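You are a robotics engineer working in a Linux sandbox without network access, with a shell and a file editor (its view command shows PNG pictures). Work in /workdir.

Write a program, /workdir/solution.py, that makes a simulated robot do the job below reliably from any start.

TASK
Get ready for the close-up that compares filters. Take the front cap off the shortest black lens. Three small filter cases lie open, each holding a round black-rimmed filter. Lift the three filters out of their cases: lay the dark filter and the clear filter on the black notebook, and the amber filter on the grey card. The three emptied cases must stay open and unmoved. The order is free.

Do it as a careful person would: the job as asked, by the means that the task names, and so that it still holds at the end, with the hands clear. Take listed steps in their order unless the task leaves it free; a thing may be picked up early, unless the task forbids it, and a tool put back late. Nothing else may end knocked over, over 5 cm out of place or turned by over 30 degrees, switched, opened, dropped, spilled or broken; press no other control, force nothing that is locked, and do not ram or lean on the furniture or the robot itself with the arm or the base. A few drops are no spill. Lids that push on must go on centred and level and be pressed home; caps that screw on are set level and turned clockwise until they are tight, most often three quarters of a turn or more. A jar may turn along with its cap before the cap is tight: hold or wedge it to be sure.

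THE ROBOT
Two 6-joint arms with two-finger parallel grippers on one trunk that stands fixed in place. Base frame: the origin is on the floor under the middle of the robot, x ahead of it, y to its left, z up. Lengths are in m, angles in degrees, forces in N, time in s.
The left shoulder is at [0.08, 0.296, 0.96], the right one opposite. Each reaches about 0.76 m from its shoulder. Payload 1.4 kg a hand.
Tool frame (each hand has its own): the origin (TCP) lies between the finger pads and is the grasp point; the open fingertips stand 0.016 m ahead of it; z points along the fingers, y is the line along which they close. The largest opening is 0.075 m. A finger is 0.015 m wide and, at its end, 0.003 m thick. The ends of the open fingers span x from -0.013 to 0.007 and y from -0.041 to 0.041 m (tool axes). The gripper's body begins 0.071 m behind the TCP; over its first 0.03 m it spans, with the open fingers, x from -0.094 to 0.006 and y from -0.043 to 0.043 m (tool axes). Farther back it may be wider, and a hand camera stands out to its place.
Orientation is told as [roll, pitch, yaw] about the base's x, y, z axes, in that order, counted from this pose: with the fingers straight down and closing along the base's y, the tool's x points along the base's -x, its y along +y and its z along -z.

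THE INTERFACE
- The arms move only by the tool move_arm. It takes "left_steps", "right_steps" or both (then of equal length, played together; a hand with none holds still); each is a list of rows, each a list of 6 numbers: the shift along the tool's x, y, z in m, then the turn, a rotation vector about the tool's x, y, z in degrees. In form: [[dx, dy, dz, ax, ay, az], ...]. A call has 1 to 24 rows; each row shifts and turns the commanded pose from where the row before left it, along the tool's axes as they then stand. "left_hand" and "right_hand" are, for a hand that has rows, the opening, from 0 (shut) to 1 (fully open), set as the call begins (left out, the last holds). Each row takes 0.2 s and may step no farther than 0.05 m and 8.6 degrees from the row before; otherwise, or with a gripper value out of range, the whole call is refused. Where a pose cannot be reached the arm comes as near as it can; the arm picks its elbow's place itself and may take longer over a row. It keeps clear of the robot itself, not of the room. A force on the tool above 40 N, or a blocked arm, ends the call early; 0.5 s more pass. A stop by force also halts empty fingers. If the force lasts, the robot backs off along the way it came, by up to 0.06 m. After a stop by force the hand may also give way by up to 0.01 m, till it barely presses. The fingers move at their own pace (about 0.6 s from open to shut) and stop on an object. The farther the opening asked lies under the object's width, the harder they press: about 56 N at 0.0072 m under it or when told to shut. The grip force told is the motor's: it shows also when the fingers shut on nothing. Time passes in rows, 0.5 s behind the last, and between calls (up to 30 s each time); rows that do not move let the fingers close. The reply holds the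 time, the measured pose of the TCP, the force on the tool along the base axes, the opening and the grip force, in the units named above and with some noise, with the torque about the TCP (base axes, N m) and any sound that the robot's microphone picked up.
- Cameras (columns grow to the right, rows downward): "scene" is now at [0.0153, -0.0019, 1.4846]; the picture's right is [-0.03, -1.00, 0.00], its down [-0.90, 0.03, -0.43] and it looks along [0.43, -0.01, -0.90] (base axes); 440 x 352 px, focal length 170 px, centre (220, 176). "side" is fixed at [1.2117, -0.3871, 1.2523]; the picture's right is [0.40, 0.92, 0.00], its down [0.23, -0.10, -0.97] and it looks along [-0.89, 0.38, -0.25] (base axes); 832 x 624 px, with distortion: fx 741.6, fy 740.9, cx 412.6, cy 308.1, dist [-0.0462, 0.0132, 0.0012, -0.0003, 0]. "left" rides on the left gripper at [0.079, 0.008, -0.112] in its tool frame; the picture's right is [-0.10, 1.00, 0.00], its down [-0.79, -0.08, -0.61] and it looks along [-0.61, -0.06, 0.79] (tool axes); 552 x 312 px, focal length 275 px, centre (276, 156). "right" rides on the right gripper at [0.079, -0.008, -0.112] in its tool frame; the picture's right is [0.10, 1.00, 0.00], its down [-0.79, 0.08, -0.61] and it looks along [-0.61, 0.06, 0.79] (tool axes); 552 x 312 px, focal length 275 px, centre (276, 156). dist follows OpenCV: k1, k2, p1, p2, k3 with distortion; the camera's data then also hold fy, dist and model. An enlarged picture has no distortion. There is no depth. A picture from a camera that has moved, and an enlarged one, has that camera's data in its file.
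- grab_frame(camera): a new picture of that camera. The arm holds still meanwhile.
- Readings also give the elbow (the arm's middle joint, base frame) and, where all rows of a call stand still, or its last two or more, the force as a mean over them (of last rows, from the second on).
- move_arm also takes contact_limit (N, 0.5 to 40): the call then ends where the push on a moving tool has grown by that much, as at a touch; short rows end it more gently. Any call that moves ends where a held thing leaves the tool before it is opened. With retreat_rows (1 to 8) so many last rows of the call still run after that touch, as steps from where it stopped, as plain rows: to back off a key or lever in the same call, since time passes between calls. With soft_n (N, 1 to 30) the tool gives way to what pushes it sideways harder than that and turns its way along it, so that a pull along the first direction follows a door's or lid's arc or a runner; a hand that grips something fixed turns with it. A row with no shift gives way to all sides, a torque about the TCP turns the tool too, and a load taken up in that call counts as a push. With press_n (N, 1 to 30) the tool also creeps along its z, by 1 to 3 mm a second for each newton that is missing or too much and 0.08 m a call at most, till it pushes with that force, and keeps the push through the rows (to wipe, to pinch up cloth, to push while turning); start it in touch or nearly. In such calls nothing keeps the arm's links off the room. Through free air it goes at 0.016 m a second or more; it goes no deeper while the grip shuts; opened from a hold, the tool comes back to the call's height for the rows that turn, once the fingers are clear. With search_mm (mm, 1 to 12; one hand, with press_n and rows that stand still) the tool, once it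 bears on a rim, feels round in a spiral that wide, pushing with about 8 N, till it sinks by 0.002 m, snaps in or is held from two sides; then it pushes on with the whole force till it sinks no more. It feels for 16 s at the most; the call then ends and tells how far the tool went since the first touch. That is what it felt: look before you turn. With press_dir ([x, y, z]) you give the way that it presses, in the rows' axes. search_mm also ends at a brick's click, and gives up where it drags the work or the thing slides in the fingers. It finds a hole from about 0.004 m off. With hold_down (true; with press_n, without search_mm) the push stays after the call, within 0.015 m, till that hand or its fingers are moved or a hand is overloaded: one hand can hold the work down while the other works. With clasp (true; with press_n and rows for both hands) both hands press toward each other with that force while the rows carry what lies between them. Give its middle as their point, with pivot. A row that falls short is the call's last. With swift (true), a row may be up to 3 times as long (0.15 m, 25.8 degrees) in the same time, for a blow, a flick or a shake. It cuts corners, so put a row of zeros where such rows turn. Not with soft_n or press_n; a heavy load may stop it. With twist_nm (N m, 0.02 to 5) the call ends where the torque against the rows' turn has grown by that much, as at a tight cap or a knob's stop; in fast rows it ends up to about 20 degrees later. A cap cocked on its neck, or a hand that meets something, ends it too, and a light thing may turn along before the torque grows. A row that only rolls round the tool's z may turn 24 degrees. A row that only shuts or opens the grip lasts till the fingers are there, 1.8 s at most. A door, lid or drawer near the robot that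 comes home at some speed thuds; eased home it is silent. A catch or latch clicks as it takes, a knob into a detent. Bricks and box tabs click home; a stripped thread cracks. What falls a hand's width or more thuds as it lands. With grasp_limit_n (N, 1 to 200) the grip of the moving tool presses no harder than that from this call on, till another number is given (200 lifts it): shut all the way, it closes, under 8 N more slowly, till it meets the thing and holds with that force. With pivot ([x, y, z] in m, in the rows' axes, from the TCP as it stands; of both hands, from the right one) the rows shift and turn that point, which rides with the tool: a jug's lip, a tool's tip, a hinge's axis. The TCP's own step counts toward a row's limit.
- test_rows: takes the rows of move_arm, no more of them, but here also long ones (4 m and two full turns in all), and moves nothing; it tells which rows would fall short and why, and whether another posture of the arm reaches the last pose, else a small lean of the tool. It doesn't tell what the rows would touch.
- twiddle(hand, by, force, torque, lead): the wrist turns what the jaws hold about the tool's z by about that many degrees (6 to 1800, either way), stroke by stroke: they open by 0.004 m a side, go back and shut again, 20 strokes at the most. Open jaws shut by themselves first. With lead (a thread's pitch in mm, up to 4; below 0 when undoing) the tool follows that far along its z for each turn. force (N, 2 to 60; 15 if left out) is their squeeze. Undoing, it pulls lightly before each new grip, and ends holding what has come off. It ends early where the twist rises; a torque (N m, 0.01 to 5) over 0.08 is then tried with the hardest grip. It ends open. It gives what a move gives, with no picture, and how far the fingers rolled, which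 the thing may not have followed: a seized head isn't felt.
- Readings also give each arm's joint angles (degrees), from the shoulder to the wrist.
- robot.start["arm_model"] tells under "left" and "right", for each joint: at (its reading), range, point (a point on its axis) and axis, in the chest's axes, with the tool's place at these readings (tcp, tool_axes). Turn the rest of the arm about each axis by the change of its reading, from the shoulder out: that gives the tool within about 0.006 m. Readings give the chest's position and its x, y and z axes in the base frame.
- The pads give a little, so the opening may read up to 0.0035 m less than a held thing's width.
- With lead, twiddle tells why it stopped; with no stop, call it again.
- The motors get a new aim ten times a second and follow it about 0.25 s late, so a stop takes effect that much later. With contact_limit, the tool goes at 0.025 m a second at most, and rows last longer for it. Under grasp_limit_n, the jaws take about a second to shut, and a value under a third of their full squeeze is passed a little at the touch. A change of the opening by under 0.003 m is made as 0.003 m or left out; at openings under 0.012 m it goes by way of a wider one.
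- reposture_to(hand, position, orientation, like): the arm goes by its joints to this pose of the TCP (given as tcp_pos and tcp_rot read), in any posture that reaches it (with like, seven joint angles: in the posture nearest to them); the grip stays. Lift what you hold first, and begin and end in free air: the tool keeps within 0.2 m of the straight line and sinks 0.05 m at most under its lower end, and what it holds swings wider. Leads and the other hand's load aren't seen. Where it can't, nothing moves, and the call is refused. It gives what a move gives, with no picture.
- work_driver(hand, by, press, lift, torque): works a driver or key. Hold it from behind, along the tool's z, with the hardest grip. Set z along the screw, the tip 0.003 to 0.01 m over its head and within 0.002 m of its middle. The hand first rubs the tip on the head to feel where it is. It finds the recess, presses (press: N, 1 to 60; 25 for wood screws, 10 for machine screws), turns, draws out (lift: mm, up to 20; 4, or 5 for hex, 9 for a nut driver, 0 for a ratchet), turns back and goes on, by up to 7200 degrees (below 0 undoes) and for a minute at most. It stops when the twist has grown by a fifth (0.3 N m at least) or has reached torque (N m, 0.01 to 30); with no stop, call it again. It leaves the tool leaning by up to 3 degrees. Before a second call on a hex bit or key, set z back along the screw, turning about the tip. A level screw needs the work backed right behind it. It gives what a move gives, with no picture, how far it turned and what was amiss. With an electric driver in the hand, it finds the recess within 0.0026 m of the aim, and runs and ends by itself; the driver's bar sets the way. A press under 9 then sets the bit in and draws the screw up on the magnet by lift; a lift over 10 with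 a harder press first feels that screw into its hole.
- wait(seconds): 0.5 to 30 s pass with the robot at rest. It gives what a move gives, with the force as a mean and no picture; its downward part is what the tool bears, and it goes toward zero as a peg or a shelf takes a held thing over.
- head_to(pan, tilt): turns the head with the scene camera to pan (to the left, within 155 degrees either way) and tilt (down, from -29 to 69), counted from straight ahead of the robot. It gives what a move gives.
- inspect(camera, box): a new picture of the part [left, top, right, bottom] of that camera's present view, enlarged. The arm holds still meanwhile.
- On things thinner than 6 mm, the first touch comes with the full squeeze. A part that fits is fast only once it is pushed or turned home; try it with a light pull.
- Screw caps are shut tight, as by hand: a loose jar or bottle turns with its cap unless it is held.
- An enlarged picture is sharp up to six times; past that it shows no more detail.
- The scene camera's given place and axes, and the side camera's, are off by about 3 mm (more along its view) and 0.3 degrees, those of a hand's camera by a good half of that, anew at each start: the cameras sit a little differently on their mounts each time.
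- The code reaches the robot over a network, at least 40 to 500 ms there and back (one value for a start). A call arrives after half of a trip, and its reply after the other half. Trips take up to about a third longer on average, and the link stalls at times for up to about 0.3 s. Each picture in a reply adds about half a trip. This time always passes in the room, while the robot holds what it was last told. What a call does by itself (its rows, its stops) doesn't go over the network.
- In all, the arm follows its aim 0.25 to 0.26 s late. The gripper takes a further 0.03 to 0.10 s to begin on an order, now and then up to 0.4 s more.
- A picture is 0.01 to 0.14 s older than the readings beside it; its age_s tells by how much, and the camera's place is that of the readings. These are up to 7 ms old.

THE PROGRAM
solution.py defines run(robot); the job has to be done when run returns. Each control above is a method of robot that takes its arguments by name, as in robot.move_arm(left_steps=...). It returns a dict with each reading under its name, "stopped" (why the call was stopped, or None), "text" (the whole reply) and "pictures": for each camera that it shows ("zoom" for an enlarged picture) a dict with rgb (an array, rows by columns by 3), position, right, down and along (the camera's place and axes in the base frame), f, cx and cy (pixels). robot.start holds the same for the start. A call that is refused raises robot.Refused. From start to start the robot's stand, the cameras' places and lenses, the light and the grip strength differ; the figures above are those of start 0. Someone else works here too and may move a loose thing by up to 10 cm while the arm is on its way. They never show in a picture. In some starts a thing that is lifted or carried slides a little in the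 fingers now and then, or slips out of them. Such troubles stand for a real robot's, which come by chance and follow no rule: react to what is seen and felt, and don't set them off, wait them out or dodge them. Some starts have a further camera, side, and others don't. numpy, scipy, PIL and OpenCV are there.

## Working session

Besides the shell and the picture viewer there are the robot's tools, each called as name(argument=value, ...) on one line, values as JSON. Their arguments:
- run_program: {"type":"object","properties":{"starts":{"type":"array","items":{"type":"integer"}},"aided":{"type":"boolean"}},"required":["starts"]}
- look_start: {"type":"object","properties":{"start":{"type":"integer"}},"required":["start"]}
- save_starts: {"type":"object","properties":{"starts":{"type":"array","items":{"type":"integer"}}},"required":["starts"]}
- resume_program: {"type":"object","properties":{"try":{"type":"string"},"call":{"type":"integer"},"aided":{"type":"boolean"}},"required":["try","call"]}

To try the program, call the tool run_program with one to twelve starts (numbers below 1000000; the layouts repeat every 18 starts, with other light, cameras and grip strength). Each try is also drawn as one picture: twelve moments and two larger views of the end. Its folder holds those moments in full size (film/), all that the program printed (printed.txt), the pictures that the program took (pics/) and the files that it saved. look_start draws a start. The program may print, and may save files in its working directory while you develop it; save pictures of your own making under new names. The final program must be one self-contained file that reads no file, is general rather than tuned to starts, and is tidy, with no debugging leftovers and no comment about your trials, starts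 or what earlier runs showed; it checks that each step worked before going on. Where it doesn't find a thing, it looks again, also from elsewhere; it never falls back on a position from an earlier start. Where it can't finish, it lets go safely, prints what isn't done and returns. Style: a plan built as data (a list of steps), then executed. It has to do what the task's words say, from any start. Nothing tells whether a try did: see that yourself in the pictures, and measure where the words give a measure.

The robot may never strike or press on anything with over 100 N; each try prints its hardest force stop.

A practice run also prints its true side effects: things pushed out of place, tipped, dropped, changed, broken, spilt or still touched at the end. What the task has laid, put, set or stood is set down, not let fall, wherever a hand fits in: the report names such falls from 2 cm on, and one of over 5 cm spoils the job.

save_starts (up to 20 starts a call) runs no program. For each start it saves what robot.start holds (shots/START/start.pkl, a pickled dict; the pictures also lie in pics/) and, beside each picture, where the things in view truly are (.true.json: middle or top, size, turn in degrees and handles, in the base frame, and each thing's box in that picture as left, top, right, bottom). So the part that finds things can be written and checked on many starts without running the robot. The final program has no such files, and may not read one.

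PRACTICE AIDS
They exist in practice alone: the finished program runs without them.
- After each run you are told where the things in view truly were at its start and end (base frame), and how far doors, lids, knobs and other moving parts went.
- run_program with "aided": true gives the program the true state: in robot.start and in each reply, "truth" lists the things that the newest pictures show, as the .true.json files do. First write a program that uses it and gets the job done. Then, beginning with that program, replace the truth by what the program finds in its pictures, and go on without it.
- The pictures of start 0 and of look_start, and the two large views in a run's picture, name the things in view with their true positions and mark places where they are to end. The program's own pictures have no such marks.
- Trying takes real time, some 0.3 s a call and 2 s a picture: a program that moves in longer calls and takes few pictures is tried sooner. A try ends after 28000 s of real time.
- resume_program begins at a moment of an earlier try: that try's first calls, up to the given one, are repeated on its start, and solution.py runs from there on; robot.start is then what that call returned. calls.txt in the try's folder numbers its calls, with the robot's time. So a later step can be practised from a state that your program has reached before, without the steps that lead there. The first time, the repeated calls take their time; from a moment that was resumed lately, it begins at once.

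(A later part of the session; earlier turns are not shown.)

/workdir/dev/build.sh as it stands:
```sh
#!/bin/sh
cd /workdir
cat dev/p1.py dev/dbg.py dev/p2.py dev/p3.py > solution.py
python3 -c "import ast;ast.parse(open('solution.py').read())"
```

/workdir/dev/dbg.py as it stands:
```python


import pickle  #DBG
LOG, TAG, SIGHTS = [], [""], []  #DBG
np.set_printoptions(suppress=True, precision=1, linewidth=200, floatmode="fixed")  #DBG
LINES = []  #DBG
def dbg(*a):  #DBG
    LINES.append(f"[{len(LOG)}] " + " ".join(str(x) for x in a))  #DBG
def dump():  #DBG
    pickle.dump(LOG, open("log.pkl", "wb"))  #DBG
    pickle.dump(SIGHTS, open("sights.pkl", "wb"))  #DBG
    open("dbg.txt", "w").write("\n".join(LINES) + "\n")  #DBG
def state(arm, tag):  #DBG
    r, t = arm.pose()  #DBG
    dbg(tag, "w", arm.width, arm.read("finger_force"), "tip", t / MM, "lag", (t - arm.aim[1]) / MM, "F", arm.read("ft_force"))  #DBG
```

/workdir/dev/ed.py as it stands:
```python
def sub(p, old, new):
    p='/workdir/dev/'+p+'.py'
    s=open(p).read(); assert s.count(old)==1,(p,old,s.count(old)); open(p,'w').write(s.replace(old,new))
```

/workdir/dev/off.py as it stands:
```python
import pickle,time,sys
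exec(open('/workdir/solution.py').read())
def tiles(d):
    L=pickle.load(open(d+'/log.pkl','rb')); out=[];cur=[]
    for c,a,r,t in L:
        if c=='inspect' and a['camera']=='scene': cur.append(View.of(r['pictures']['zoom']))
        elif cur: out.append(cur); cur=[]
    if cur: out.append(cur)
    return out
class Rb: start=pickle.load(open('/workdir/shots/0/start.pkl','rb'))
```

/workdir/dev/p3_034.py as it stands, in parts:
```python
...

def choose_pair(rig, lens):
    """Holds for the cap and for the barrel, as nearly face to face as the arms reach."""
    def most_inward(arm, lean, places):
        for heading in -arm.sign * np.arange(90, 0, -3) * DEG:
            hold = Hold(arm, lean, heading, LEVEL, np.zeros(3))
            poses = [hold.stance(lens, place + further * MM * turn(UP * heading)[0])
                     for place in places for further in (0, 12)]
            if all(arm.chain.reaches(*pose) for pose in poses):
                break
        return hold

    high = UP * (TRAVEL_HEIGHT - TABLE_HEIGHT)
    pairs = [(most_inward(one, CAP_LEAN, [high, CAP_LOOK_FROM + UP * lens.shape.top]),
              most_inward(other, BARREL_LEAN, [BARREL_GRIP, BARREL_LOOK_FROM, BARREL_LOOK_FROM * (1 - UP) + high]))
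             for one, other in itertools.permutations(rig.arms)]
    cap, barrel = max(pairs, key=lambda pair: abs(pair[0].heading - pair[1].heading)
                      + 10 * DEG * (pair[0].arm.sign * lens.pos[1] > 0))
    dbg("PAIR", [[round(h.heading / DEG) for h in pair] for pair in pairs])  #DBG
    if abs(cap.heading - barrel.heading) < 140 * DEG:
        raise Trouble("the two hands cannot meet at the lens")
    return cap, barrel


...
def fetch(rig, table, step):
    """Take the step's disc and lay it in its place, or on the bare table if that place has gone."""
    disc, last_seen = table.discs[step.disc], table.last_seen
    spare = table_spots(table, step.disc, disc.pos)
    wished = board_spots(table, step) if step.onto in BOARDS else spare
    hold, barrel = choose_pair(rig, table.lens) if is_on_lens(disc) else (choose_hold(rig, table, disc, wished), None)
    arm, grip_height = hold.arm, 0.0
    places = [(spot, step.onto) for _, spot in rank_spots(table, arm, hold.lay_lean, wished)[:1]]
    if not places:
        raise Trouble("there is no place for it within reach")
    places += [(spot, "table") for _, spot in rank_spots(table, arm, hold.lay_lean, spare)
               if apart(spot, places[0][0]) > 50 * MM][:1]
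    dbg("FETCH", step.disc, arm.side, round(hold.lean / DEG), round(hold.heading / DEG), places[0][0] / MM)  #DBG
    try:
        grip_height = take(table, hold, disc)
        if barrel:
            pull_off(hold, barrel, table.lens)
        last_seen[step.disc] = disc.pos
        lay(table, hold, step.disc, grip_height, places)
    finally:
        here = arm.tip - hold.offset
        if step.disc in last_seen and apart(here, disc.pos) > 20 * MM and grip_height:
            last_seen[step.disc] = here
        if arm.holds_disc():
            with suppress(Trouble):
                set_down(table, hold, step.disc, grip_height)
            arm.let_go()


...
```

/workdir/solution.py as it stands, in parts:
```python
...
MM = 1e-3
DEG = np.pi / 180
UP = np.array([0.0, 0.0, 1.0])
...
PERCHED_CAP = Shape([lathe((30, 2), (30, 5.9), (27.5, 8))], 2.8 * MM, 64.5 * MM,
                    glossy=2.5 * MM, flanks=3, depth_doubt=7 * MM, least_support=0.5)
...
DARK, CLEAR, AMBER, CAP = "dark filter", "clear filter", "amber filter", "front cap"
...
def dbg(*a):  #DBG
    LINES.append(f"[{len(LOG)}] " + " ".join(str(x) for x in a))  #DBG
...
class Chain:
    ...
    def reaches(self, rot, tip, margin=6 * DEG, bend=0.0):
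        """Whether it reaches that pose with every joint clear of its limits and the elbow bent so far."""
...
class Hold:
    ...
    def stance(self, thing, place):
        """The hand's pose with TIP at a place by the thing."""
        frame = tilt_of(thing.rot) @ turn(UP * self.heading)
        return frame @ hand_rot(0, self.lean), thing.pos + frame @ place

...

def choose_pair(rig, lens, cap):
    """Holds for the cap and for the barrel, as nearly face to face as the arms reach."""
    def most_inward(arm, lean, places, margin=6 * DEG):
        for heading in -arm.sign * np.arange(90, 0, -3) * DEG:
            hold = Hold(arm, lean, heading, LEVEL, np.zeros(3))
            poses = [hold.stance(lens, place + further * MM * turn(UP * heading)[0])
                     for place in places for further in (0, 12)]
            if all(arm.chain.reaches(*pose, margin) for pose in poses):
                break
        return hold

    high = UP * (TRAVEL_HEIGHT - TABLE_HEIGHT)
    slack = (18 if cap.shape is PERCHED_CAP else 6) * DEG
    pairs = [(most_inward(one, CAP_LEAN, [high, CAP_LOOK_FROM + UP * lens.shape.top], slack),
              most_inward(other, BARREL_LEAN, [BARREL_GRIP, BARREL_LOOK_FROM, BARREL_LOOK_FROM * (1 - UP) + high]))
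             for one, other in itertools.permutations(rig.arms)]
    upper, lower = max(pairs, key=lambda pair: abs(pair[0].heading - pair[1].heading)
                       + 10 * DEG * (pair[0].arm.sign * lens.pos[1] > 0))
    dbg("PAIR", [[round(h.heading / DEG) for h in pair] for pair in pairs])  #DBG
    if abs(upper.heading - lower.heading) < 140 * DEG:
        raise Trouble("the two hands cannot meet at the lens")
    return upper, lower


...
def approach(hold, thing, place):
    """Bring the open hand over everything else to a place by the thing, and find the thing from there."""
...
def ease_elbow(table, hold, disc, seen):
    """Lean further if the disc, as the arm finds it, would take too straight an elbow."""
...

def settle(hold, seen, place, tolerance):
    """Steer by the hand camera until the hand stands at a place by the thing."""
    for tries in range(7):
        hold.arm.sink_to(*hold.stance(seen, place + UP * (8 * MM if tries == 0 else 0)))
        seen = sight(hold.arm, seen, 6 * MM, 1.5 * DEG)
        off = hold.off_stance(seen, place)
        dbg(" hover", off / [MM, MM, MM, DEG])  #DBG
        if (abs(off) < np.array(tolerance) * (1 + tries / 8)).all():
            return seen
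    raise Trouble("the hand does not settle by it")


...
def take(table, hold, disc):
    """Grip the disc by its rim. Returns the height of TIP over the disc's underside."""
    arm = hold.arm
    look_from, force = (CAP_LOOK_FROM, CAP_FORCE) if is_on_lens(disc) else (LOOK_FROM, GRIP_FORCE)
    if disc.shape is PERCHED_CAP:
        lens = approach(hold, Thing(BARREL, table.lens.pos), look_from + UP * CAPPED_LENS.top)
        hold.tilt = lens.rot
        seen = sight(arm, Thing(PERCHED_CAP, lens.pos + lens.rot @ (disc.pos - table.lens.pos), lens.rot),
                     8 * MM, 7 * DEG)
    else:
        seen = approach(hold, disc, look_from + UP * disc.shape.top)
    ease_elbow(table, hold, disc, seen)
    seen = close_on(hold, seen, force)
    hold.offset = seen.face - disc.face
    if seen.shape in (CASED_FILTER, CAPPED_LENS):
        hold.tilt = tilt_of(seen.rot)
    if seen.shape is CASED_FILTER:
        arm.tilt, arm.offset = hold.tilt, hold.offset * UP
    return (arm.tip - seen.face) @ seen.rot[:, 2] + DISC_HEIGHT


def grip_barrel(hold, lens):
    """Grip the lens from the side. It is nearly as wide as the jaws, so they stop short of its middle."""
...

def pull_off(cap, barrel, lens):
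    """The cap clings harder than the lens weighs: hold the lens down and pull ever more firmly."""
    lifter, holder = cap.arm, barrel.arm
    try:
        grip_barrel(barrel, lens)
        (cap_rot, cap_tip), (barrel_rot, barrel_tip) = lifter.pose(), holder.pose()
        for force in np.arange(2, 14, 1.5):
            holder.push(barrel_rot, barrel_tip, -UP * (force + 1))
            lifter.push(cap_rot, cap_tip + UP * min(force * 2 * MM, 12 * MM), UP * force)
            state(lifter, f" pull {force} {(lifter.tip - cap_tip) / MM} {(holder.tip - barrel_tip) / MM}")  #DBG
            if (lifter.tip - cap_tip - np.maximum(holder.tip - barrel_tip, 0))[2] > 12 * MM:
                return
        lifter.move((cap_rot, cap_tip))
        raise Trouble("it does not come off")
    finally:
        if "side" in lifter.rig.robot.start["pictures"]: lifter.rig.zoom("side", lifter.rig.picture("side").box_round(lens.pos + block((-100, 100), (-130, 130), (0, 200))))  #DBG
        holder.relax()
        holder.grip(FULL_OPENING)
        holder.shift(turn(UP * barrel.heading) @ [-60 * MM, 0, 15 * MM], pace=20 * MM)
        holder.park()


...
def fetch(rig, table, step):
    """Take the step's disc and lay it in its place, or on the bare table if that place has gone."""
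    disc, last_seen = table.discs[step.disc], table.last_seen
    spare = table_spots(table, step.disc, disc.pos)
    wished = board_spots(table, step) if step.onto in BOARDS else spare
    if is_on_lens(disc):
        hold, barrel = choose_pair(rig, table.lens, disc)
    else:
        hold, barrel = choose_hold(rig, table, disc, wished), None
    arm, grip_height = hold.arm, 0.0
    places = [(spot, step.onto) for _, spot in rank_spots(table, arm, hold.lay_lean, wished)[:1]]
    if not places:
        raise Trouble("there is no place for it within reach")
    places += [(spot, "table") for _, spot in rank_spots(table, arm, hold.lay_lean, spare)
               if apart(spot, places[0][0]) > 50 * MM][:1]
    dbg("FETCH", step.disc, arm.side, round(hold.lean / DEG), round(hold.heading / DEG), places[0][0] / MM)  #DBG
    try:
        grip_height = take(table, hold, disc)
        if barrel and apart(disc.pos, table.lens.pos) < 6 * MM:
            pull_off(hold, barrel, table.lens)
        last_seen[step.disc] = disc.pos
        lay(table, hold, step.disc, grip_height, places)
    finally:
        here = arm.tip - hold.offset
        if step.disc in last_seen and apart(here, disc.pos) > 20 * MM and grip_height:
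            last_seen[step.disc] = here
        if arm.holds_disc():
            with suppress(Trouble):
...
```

```bash
cd /workdir; cat dev/ov.py; cat dev/sum.py; cat dev/show.sh; ls runs/037_start2 | head
```

```text
# overlay of logged sightings: python3 dev/ov.py RUN:idx ...
exec(open('/workdir/dev/off.py').read())
ims=[]; cache={}
for a in sys.argv[1:]:
    d,k=a.split(':'); k=int(k)
    if d not in cache: cache={d:(pickle.load(open(f'/workdir/runs/{d}/sights.pkl','rb')),pickle.load(open(f'/workdir/runs/{d}/log.pkl','rb')))}
    S,L=cache[d]; k=min(s[0] for s in S if s[0]>=k)
    v=View.of(L[k-1][2]['pictures']['zoom']); im=np.ascontiguousarray((255*(v.rgb/255)**.55).astype(np.uint8)[...,::-1]); txt=f'{d[4:]}:{k}'
    for s,c in zip([s for s in S if s[0]==k],[(0,0,255),(0,255,0)]):
        v.eye=s[1]; txt+=f' {s[7]:.2f}'
        for p in v.project(s[2]): cv2.circle(im,tuple(int(round(x)) for x in p),1,c,-1)
        if s[3] is not None: cv2.drawMarker(im,tuple(int(x) for x in v.project(s[3][0])),c,cv2.MARKER_CROSS,10)
    cv2.putText(im,txt,(3,14),0,.5,(255,0,0),1); ims.append(im)
if len(ims)%2: ims.append(ims[0]*0)
cv2.imwrite('/tmp/m.png',np.vstack([np.hstack(ims[i:i+2]) for i in range(0,len(ims),2)]))
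# short summary of runs: grips, lay-downs, troubles
import sys,re,glob
for p in sys.argv[1:]:
  for d in sorted(glob.glob(f'/workdir/runs/{p}*')):
    s=d.split('/')[-1]+':'; n=0
    for l in open(d+'/dbg.txt'):
        k=l.split(']')[0][1:]; t=l.split('] ',1)[1].strip()
        if t.startswith('FETCH'): w=t.split(); s+=f'\n  {k} {w[1]} {w[3][0]}{w[4]}/{w[5]}'; n=0
        elif t.startswith('hover'): n+=1
        elif t.startswith('seen'): s+=f" h{n} {re.sub(r'  +',' ',t[5:]).replace('[ ','[')}"; n=0
        elif t.startswith('down'): op=t.split()[3]
        elif t.startswith('shut'): s+=f" {float(op)*1e3:.1f}>{float(t.split()[2])*1e3:.1f}"
        elif t.startswith('ground'): s+=' g'+t[7:].replace(' of ','/')
        elif t.startswith('TROUBLE'): s+=' !'+('SLIP' if 'left the tool' in t or 'slipped' in t else t[8:60])
        elif t.startswith('SHORT') and 'None' in t: s+=' short'+t.split()[1]
        elif t.startswith('align'): s+=' ALIGN'
        elif t.startswith('SURVEY') and not t.endswith('[]'): s+=' MISS'+t[t.rindex('['):]
    print(s)
#!/bin/sh
grep -v "fingers \[\|  case \|  board \|  lens \|  rim " /workdir/runs/$1/dbg.txt | sed 's/array(//g; s/ 900.0//g; s/ filter//g' | cut -c1-${2:-150}
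calls.txt
dbg.txt
film
film.png
log.pkl
pics
printed.txt
sights.pkl
solution.py
```

```bash
cd /workdir; python dev/ov.py 037_start2:140 037_start2:143 037_start2:151 037_start2:171 037_start2:189 037_start2:193; python dev/sum.py 037
```

```text
037_start2:
  9 front r55/84 h4 [-0.3 -1.6 0.1 -0.6] 62.9>59.2
  74 front r55/78 h2 [0.2 1.2 -0.5 -0.1] 65.1>59.2
  135 front r55/78 h5 [1.2 -0.5 -1.5 0.3] 64.8>53.0 !the fingers do not close on its rim
  166 front r55/78 short11 !the hand camera does not find it where it was
  181 front r55/78 short14 !the hand camera does not find it where it was
  200 front r55/78 short21 !the hand camera does not find it where it was
  221 front r55/78 h2 [1.8 0.3 1.6 -0.3] 64.2>59.2
  278 front r55/78 h4 [1.0 -0.5 0.8 -0.6] 64.8>59.2 !SLIP
  311 front r55/78 !the hand camera does not find it where it was
  327 front r55/78 !the hand camera does not find it where it was
037_start3:
  9 front r55/87 h1 [0.6 0.9 -0.6 -0.5] 63.0>60.2
  66 front r55/81 h2 [-0.2 0.3 -0.1 -0.3] 65.0>59.2
  123 front r55/81 h2 [0.0 0.6 -0.1 0.5] 65.0>59.1
  179 front r55/81 h2 [1.3 0.1 0.8 0.2] 64.7>59.1
  238 front r55/81 h2 [-0.4 0.8 -2.0 0.5] 65.0>59.1
  267 front r55/84 h2 [-1.2 1.4 -0.9 0.4] 65.0>59.1
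037_start7:
  9 front r55/81 h3 [0.8 -1.0 0.1 -0.8] 63.0>59.4
  69 front r55/75 h2 [0.2 -1.1 1.0 -0.6] 64.7>59.4
  134 front r55/75 h2 [-4.3 -0.2 0.2 -0.4] !the fingers do not close on its rim
  161 front r55/75 h2 [-4.6 -0.2 -0.6 -0.4] !the fingers do not close on its rim
  189 front r55/75 h2 [2.9 0.1 -0.4 -0.8] 64.7>59.1
  253 front r55/75 !the hand camera does not find it where it was
  268 front r55/75 h2 [1.2 -2.1 0.2 -0.2] 65.0>53.1 !the fingers do not close on its rim
  294 front r55/75 h3 [-1.8 -2.3 -0.2 0.0] 65.0>59.1
  357 front r55/75 h2 [0.6 1.4 0.9 -0.3] 65.0>59.1
  388 front r55/75 h2 [0.4 -0.9 1.3 -0.1] 65.0>59.1
```

View /tmp/m.png

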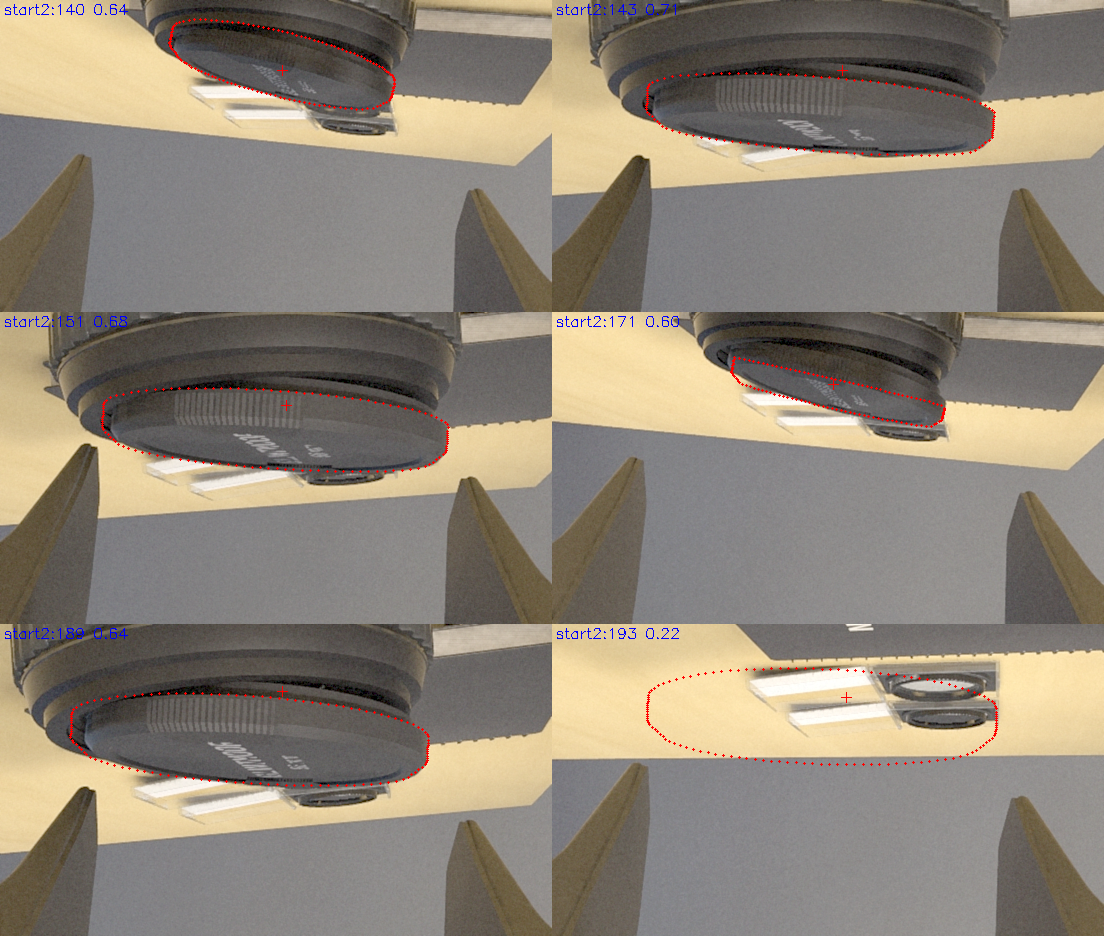

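```bash
cd /workdir/dev; python - <<'E'
from ed import sub
sub('p3', '''def choose_pair(rig, lens, cap):
    """Holds for the cap and for the barrel, as nearly face to face as the arms reach."""
    def most_inward(arm, lean, places, margin=6 * DEG):''', '''def choose_pair(rig, lens):
    """Holds for the cap and for the barrel, as nearly face to face as the arms reach."""
    def most_inward(arm, lean, places):''')
sub('p3', "if all(arm.chain.reaches(*pose, margin) for pose in poses):", "if all(arm.chain.reaches(*pose) for pose in poses):")
sub('p3', '''    slack = (18 if cap.shape is PERCHED_CAP else 6) * DEG
''', '')
sub('p3', "CAP_LOOK_FROM + UP * lens.shape.top], slack),", "CAP_LOOK_FROM + UP * lens.shape.top]),")
sub('p3', "choose_pair(rig, table.lens, disc)", "choose_pair(rig, table.lens)")
sub('p3', '''def settle(hold, seen, place, tolerance):''', '''def ease_wrist(hold, seen):
    """Head less far inward if the cap, as it leans, would take the wrist too near its limits."""
    arm = hold.arm
    for _ in range(7):
        if not all(arm.chain.reaches(*hold.stance(seen, UP * above), 13 * DEG) for above in (0, 40 * MM)):
            hold.heading += arm.sign * 3 * DEG
            dbg("  heading", round(hold.heading / DEG))  #DBG


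def settle(hold, seen, place, tolerance):''')
sub('p3', '''                     8 * MM, 7 * DEG)
    else:
        seen = approach(hold, disc, look_from + UP * disc.shape.top)
    ease_elbow(table, hold, disc, seen)
''', '''                     8 * MM, 7 * DEG)
        ease_wrist(hold, seen)
    else:
        seen = approach(hold, disc, look_from + UP * disc.shape.top)
        ease_elbow(table, hold, disc, seen)
''')
sub('p3', '''def pull_off(cap, barrel, lens):
    """The cap clings harder than the lens weighs: hold the lens down and pull ever more firmly."""
    lifter, holder = cap.arm, barrel.arm
    try:
        grip_barrel(barrel, lens)
''', '''def pull_off(table, cap, barrel):
    """The cap clings harder than the lens weighs: hold the lens down and pull ever more firmly."""
    lifter, holder, lens = cap.arm, barrel.arm, table.lens
    try:
        grip_barrel(barrel, lens)
        table.last_seen[CAP] = lens.pos
''')
sub('p3', "pull_off(hold, barrel, table.lens)", "pull_off(table, hold, barrel)")
E
cd ..; dev/build.sh; cat dev/perch_tail.py >> solution.py; python -c "import solution"
```

```text
(no output)
```

run_program(starts=[2,8])

```text
start 2: the program ran to its end; ended at 548 s after 349 calls; force stops 0; side effects: none; picture: runs/038_start2/film.png
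truly, at the start (base frame, m): standard prime lens middle [0.53, -0.12, 0.936], turned -90.0 degrees; 58mm neutral density filter middle [0.561, 0.36, 0.907], turned 115.0 degrees; notebook middle [0.54, 0.1, 0.906], turned -90.0 degrees; 58mm UV filter middle [0.56, 0.26, 0.907], turned 55.0 degrees; 58mm warming filter middle [0.56, -0.22, 0.907], turned 115.0 degrees; plastic grey card middle [0.54, -0.34, 0.901], turned -90.0 degrees; 58mm UV filter case middle [0.56, 0.26, 0.904], turned 90.0 degrees; 58mm neutral density filter case middle [0.56, 0.36, 0.904], turned 90.0 degrees; 58mm warming filter case middle [0.56, -0.22, 0.904], turned 90.0 degrees; standard prime rear cap middle [0.53, -0.12, 0.907], turned -90.0 degrees; standard lens focus ring middle [0.53, -0.12, 0.949], turned to 0.0 degrees (shut 0.0, open 110.0); standard prime front cap middle [0.53, -0.12, 0.965], turned -90.0 degrees; 58mm UV filter case lid middle [0.639, 0.26, 0.905], turned to 175.0 degrees (shut 0.0, open 175.0); 58mm neutral density filter case lid middle [0.639, 0.36, 0.905], turned to 175.0 degrees (shut 0.0, open 175.0); 58mm warming filter case lid middle [0.639, -0.22, 0.905], turned to 175.0 degrees (shut 0.0, open 175.0)
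truly, at the end (base frame, m): standard prime lens middle [0.528, -0.117, 0.936], turned -89.0 degrees; 58mm neutral density filter middle [0.561, 0.36, 0.907], turned 115.0 degrees; notebook middle [0.54, 0.1, 0.906], turned -90.0 degrees; 58mm UV filter middle [0.56, 0.26, 0.907], turned 55.0 degrees; 58mm warming filter middle [0.56, -0.22, 0.907], turned 115.0 degrees; plastic grey card middle [0.54, -0.34, 0.901], turned -90.0 degrees; 58mm neutral density filter case middle [0.56, 0.36, 0.904], turned 90.0 degrees; 58mm UV filter case middle [0.56, 0.26, 0.904], turned 90.0 degrees; 58mm neutral density filter case lid middle [0.639, 0.36, 0.905], turned to 175.0 degrees (shut 0.0, open 175.0)
truly, parts that move: standard lens focus ring turns from 0 (shut) to 110 (open) degrees: 0 at the start, 0 to 1.2 on the way, 1.2 at the end; 58mm UV filter case lid turns from 0 (shut) to 175 (open) degrees: 175 at the start, 175 to 175 on the way, 175 at the end; 58mm neutral density filter case lid turns from 0 (shut) to 175 (open) degrees: 175 at the start, 175 to 175 on the way, 175 at the end; 58mm warming filter case lid turns from 0 (shut) to 175 (open) degrees: 175 at the start, 175 to 175 on the way, 175 at the end; 77mm polarizing filter case lid turns from 0 (shut) to 175 (open) degrees: -0 at the start, -0 to -0 on the way, -0 at the end; 77mm polarizer ring turns from 0 (shut) to 360 (open) degrees: -0 at the start, -0 to -0 on the way, -0 at the end; standard prime focus switch slides from 0 (shut) to 4 (open) mm: 0 at the start, 0 to 0 on the way, 0 at the end
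cap at [0.0 0.0]
GOT IT; leaving at [ 1.1 -0.9] height 17
cap at [-2.0 -1.0]
GOT IT; leaving at [-5.1  0.2] height 19
cap at [-1.0  3.5]
GOT IT; leaving at [-6.9 -4.7] height 19
cap at [-3.0  1.0]
the hand camera does not find it where it was
cap at [-3.0  1.0]
the fingers do not close on its rim
cap at [-2.0 -1.5]
GOT IT; leaving at [-4.4 11.4] height 19
cap at [-3.0  9.0]
the right arm stopped: stopped in row 3 (right hand): the held thing left the tool; the commanded pose is now the measured one
cap at [-6.0  9.0]
done True

start 8: the program ran to its end; ended at 526 s after 328 calls; force stops 0; side effects: none; picture: runs/038_start8/film.png
truly, at the start (base frame, m): standard prime lens middle [0.53, -0.12, 0.936], turned -90.0 degrees; 58mm neutral density filter middle [0.561, 0.36, 0.907], turned 115.0 degrees; notebook middle [0.54, 0.1, 0.906], turned -90.0 degrees; 58mm UV filter middle [0.56, 0.26, 0.907], turned 55.0 degrees; 58mm warming filter middle [0.56, -0.22, 0.907], turned 115.0 degrees; plastic grey card middle [0.54, -0.34, 0.901], turned -90.0 degrees; 58mm UV filter case middle [0.56, 0.26, 0.904], turned 90.0 degrees; 58mm neutral density filter case middle [0.56, 0.36, 0.904], turned 90.0 degrees; 58mm warming filter case middle [0.56, -0.22, 0.904], turned 90.0 degrees; standard prime rear cap middle [0.53, -0.12, 0.907], turned -90.0 degrees; standard lens focus ring middle [0.53, -0.12, 0.949], turned to 0.0 degrees (shut 0.0, open 110.0); standard prime front cap middle [0.53, -0.12, 0.965], turned -90.0 degrees; 58mm UV filter case lid middle [0.639, 0.26, 0.905], turned to 175.0 degrees (shut 0.0, open 175.0); 58mm neutral density filter case lid middle [0.639, 0.36, 0.905], turned to 175.0 degrees (shut 0.0, open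 175.0); 58mm warming filter case lid middle [0.639, -0.22, 0.905], turned to 175.0 degrees (shut 0.0, open 175.0)
truly, at the end (base frame, m): standard prime lens middle [0.528, -0.119, 0.936], turned -89.0 degrees; 58mm neutral density filter middle [0.561, 0.36, 0.907], turned 115.0 degrees; notebook middle [0.54, 0.1, 0.906], turned -90.0 degrees; 58mm UV filter middle [0.56, 0.26, 0.907], turned 55.0 degrees; 58mm warming filter middle [0.56, -0.22, 0.907], turned 115.0 degrees; plastic grey card middle [0.54, -0.34, 0.901], turned -90.0 degrees; 58mm neutral density filter case middle [0.56, 0.36, 0.904], turned 90.0 degrees; 58mm UV filter case middle [0.56, 0.26, 0.904], turned 90.0 degrees; 58mm neutral density filter case lid middle [0.639, 0.36, 0.905], turned to 175.0 degrees (shut 0.0, open 175.0); 58mm warming filter case middle [0.56, -0.22, 0.904], turned 90.0 degrees; standard prime front cap middle [0.496, -0.159, 0.928], turned 146.0 degrees
truly, parts that move: standard lens focus ring turns from 0 (shut) to 110 (open) degrees: 0 at the start, 0 to 0.3 on the way, 0.2 at the end; 58mm UV filter case lid turns from 0 (shut) to 175 (open) degrees: 175 at the start, 175 to 175 on the way, 175 at the end; 58mm neutral density filter case lid turns from 0 (shut) to 175 (open) degrees: 175 at the start, 175 to 175 on the way, 175 at the end; 58mm warming filter case lid turns from 0 (shut) to 175 (open) degrees: 175 at the start, 175 to 175 on the way, 175 at the end; 77mm polarizing filter case lid turns from 0 (shut) to 175 (open) degrees: -0 at the start, -0 to -0 on the way, -0 at the end; 77mm polarizer ring turns from 0 (shut) to 360 (open) degrees: -0 at the start, -0 to -0 on the way, -0 at the end; standard prime focus switch slides from 0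 (shut) to 4 (open) mm: 0 at the start, 0 to 0 on the way, 0 at the end
cap at [0.0 0.0]
GOT IT; leaving at [-2.9  1.6] height 19
cap at [-14.0  -1.0]
the hand camera does not find it where it was
cap at [-14.0  -1.0]
GOT IT; leaving at [ 4.2 -1.4] height 21
cap at [2.0 3.0]
GOT IT; leaving at [-5.4  1.0] height 24
cap at [-3.0 -1.0]
GOT IT; leaving at [8.5 3.2] height 17
cap at [11.0  3.0]
GOT IT; leaving at [ -4.8 -17.4] height 15
cap at [ -6.0 -15.0]
the hand camera does not find it where it was
cap at [ -6.0 -15.0]
the fingers do not close on its rim
done False
```

```bash
cd /workdir; dev/build.sh; tail -12 solution.py
```

```text
        if not is_in_place(table, step):
            print(f"Not done: the {step.disc} is not seen lying on the {step.onto}.")


def run(robot):
    rig = Rig(robot)
    try:
        work(rig)
    except Trouble as trouble:
        print(f"Not done: {trouble}")
    finally:  #DBG
        dump()  #DBG
```

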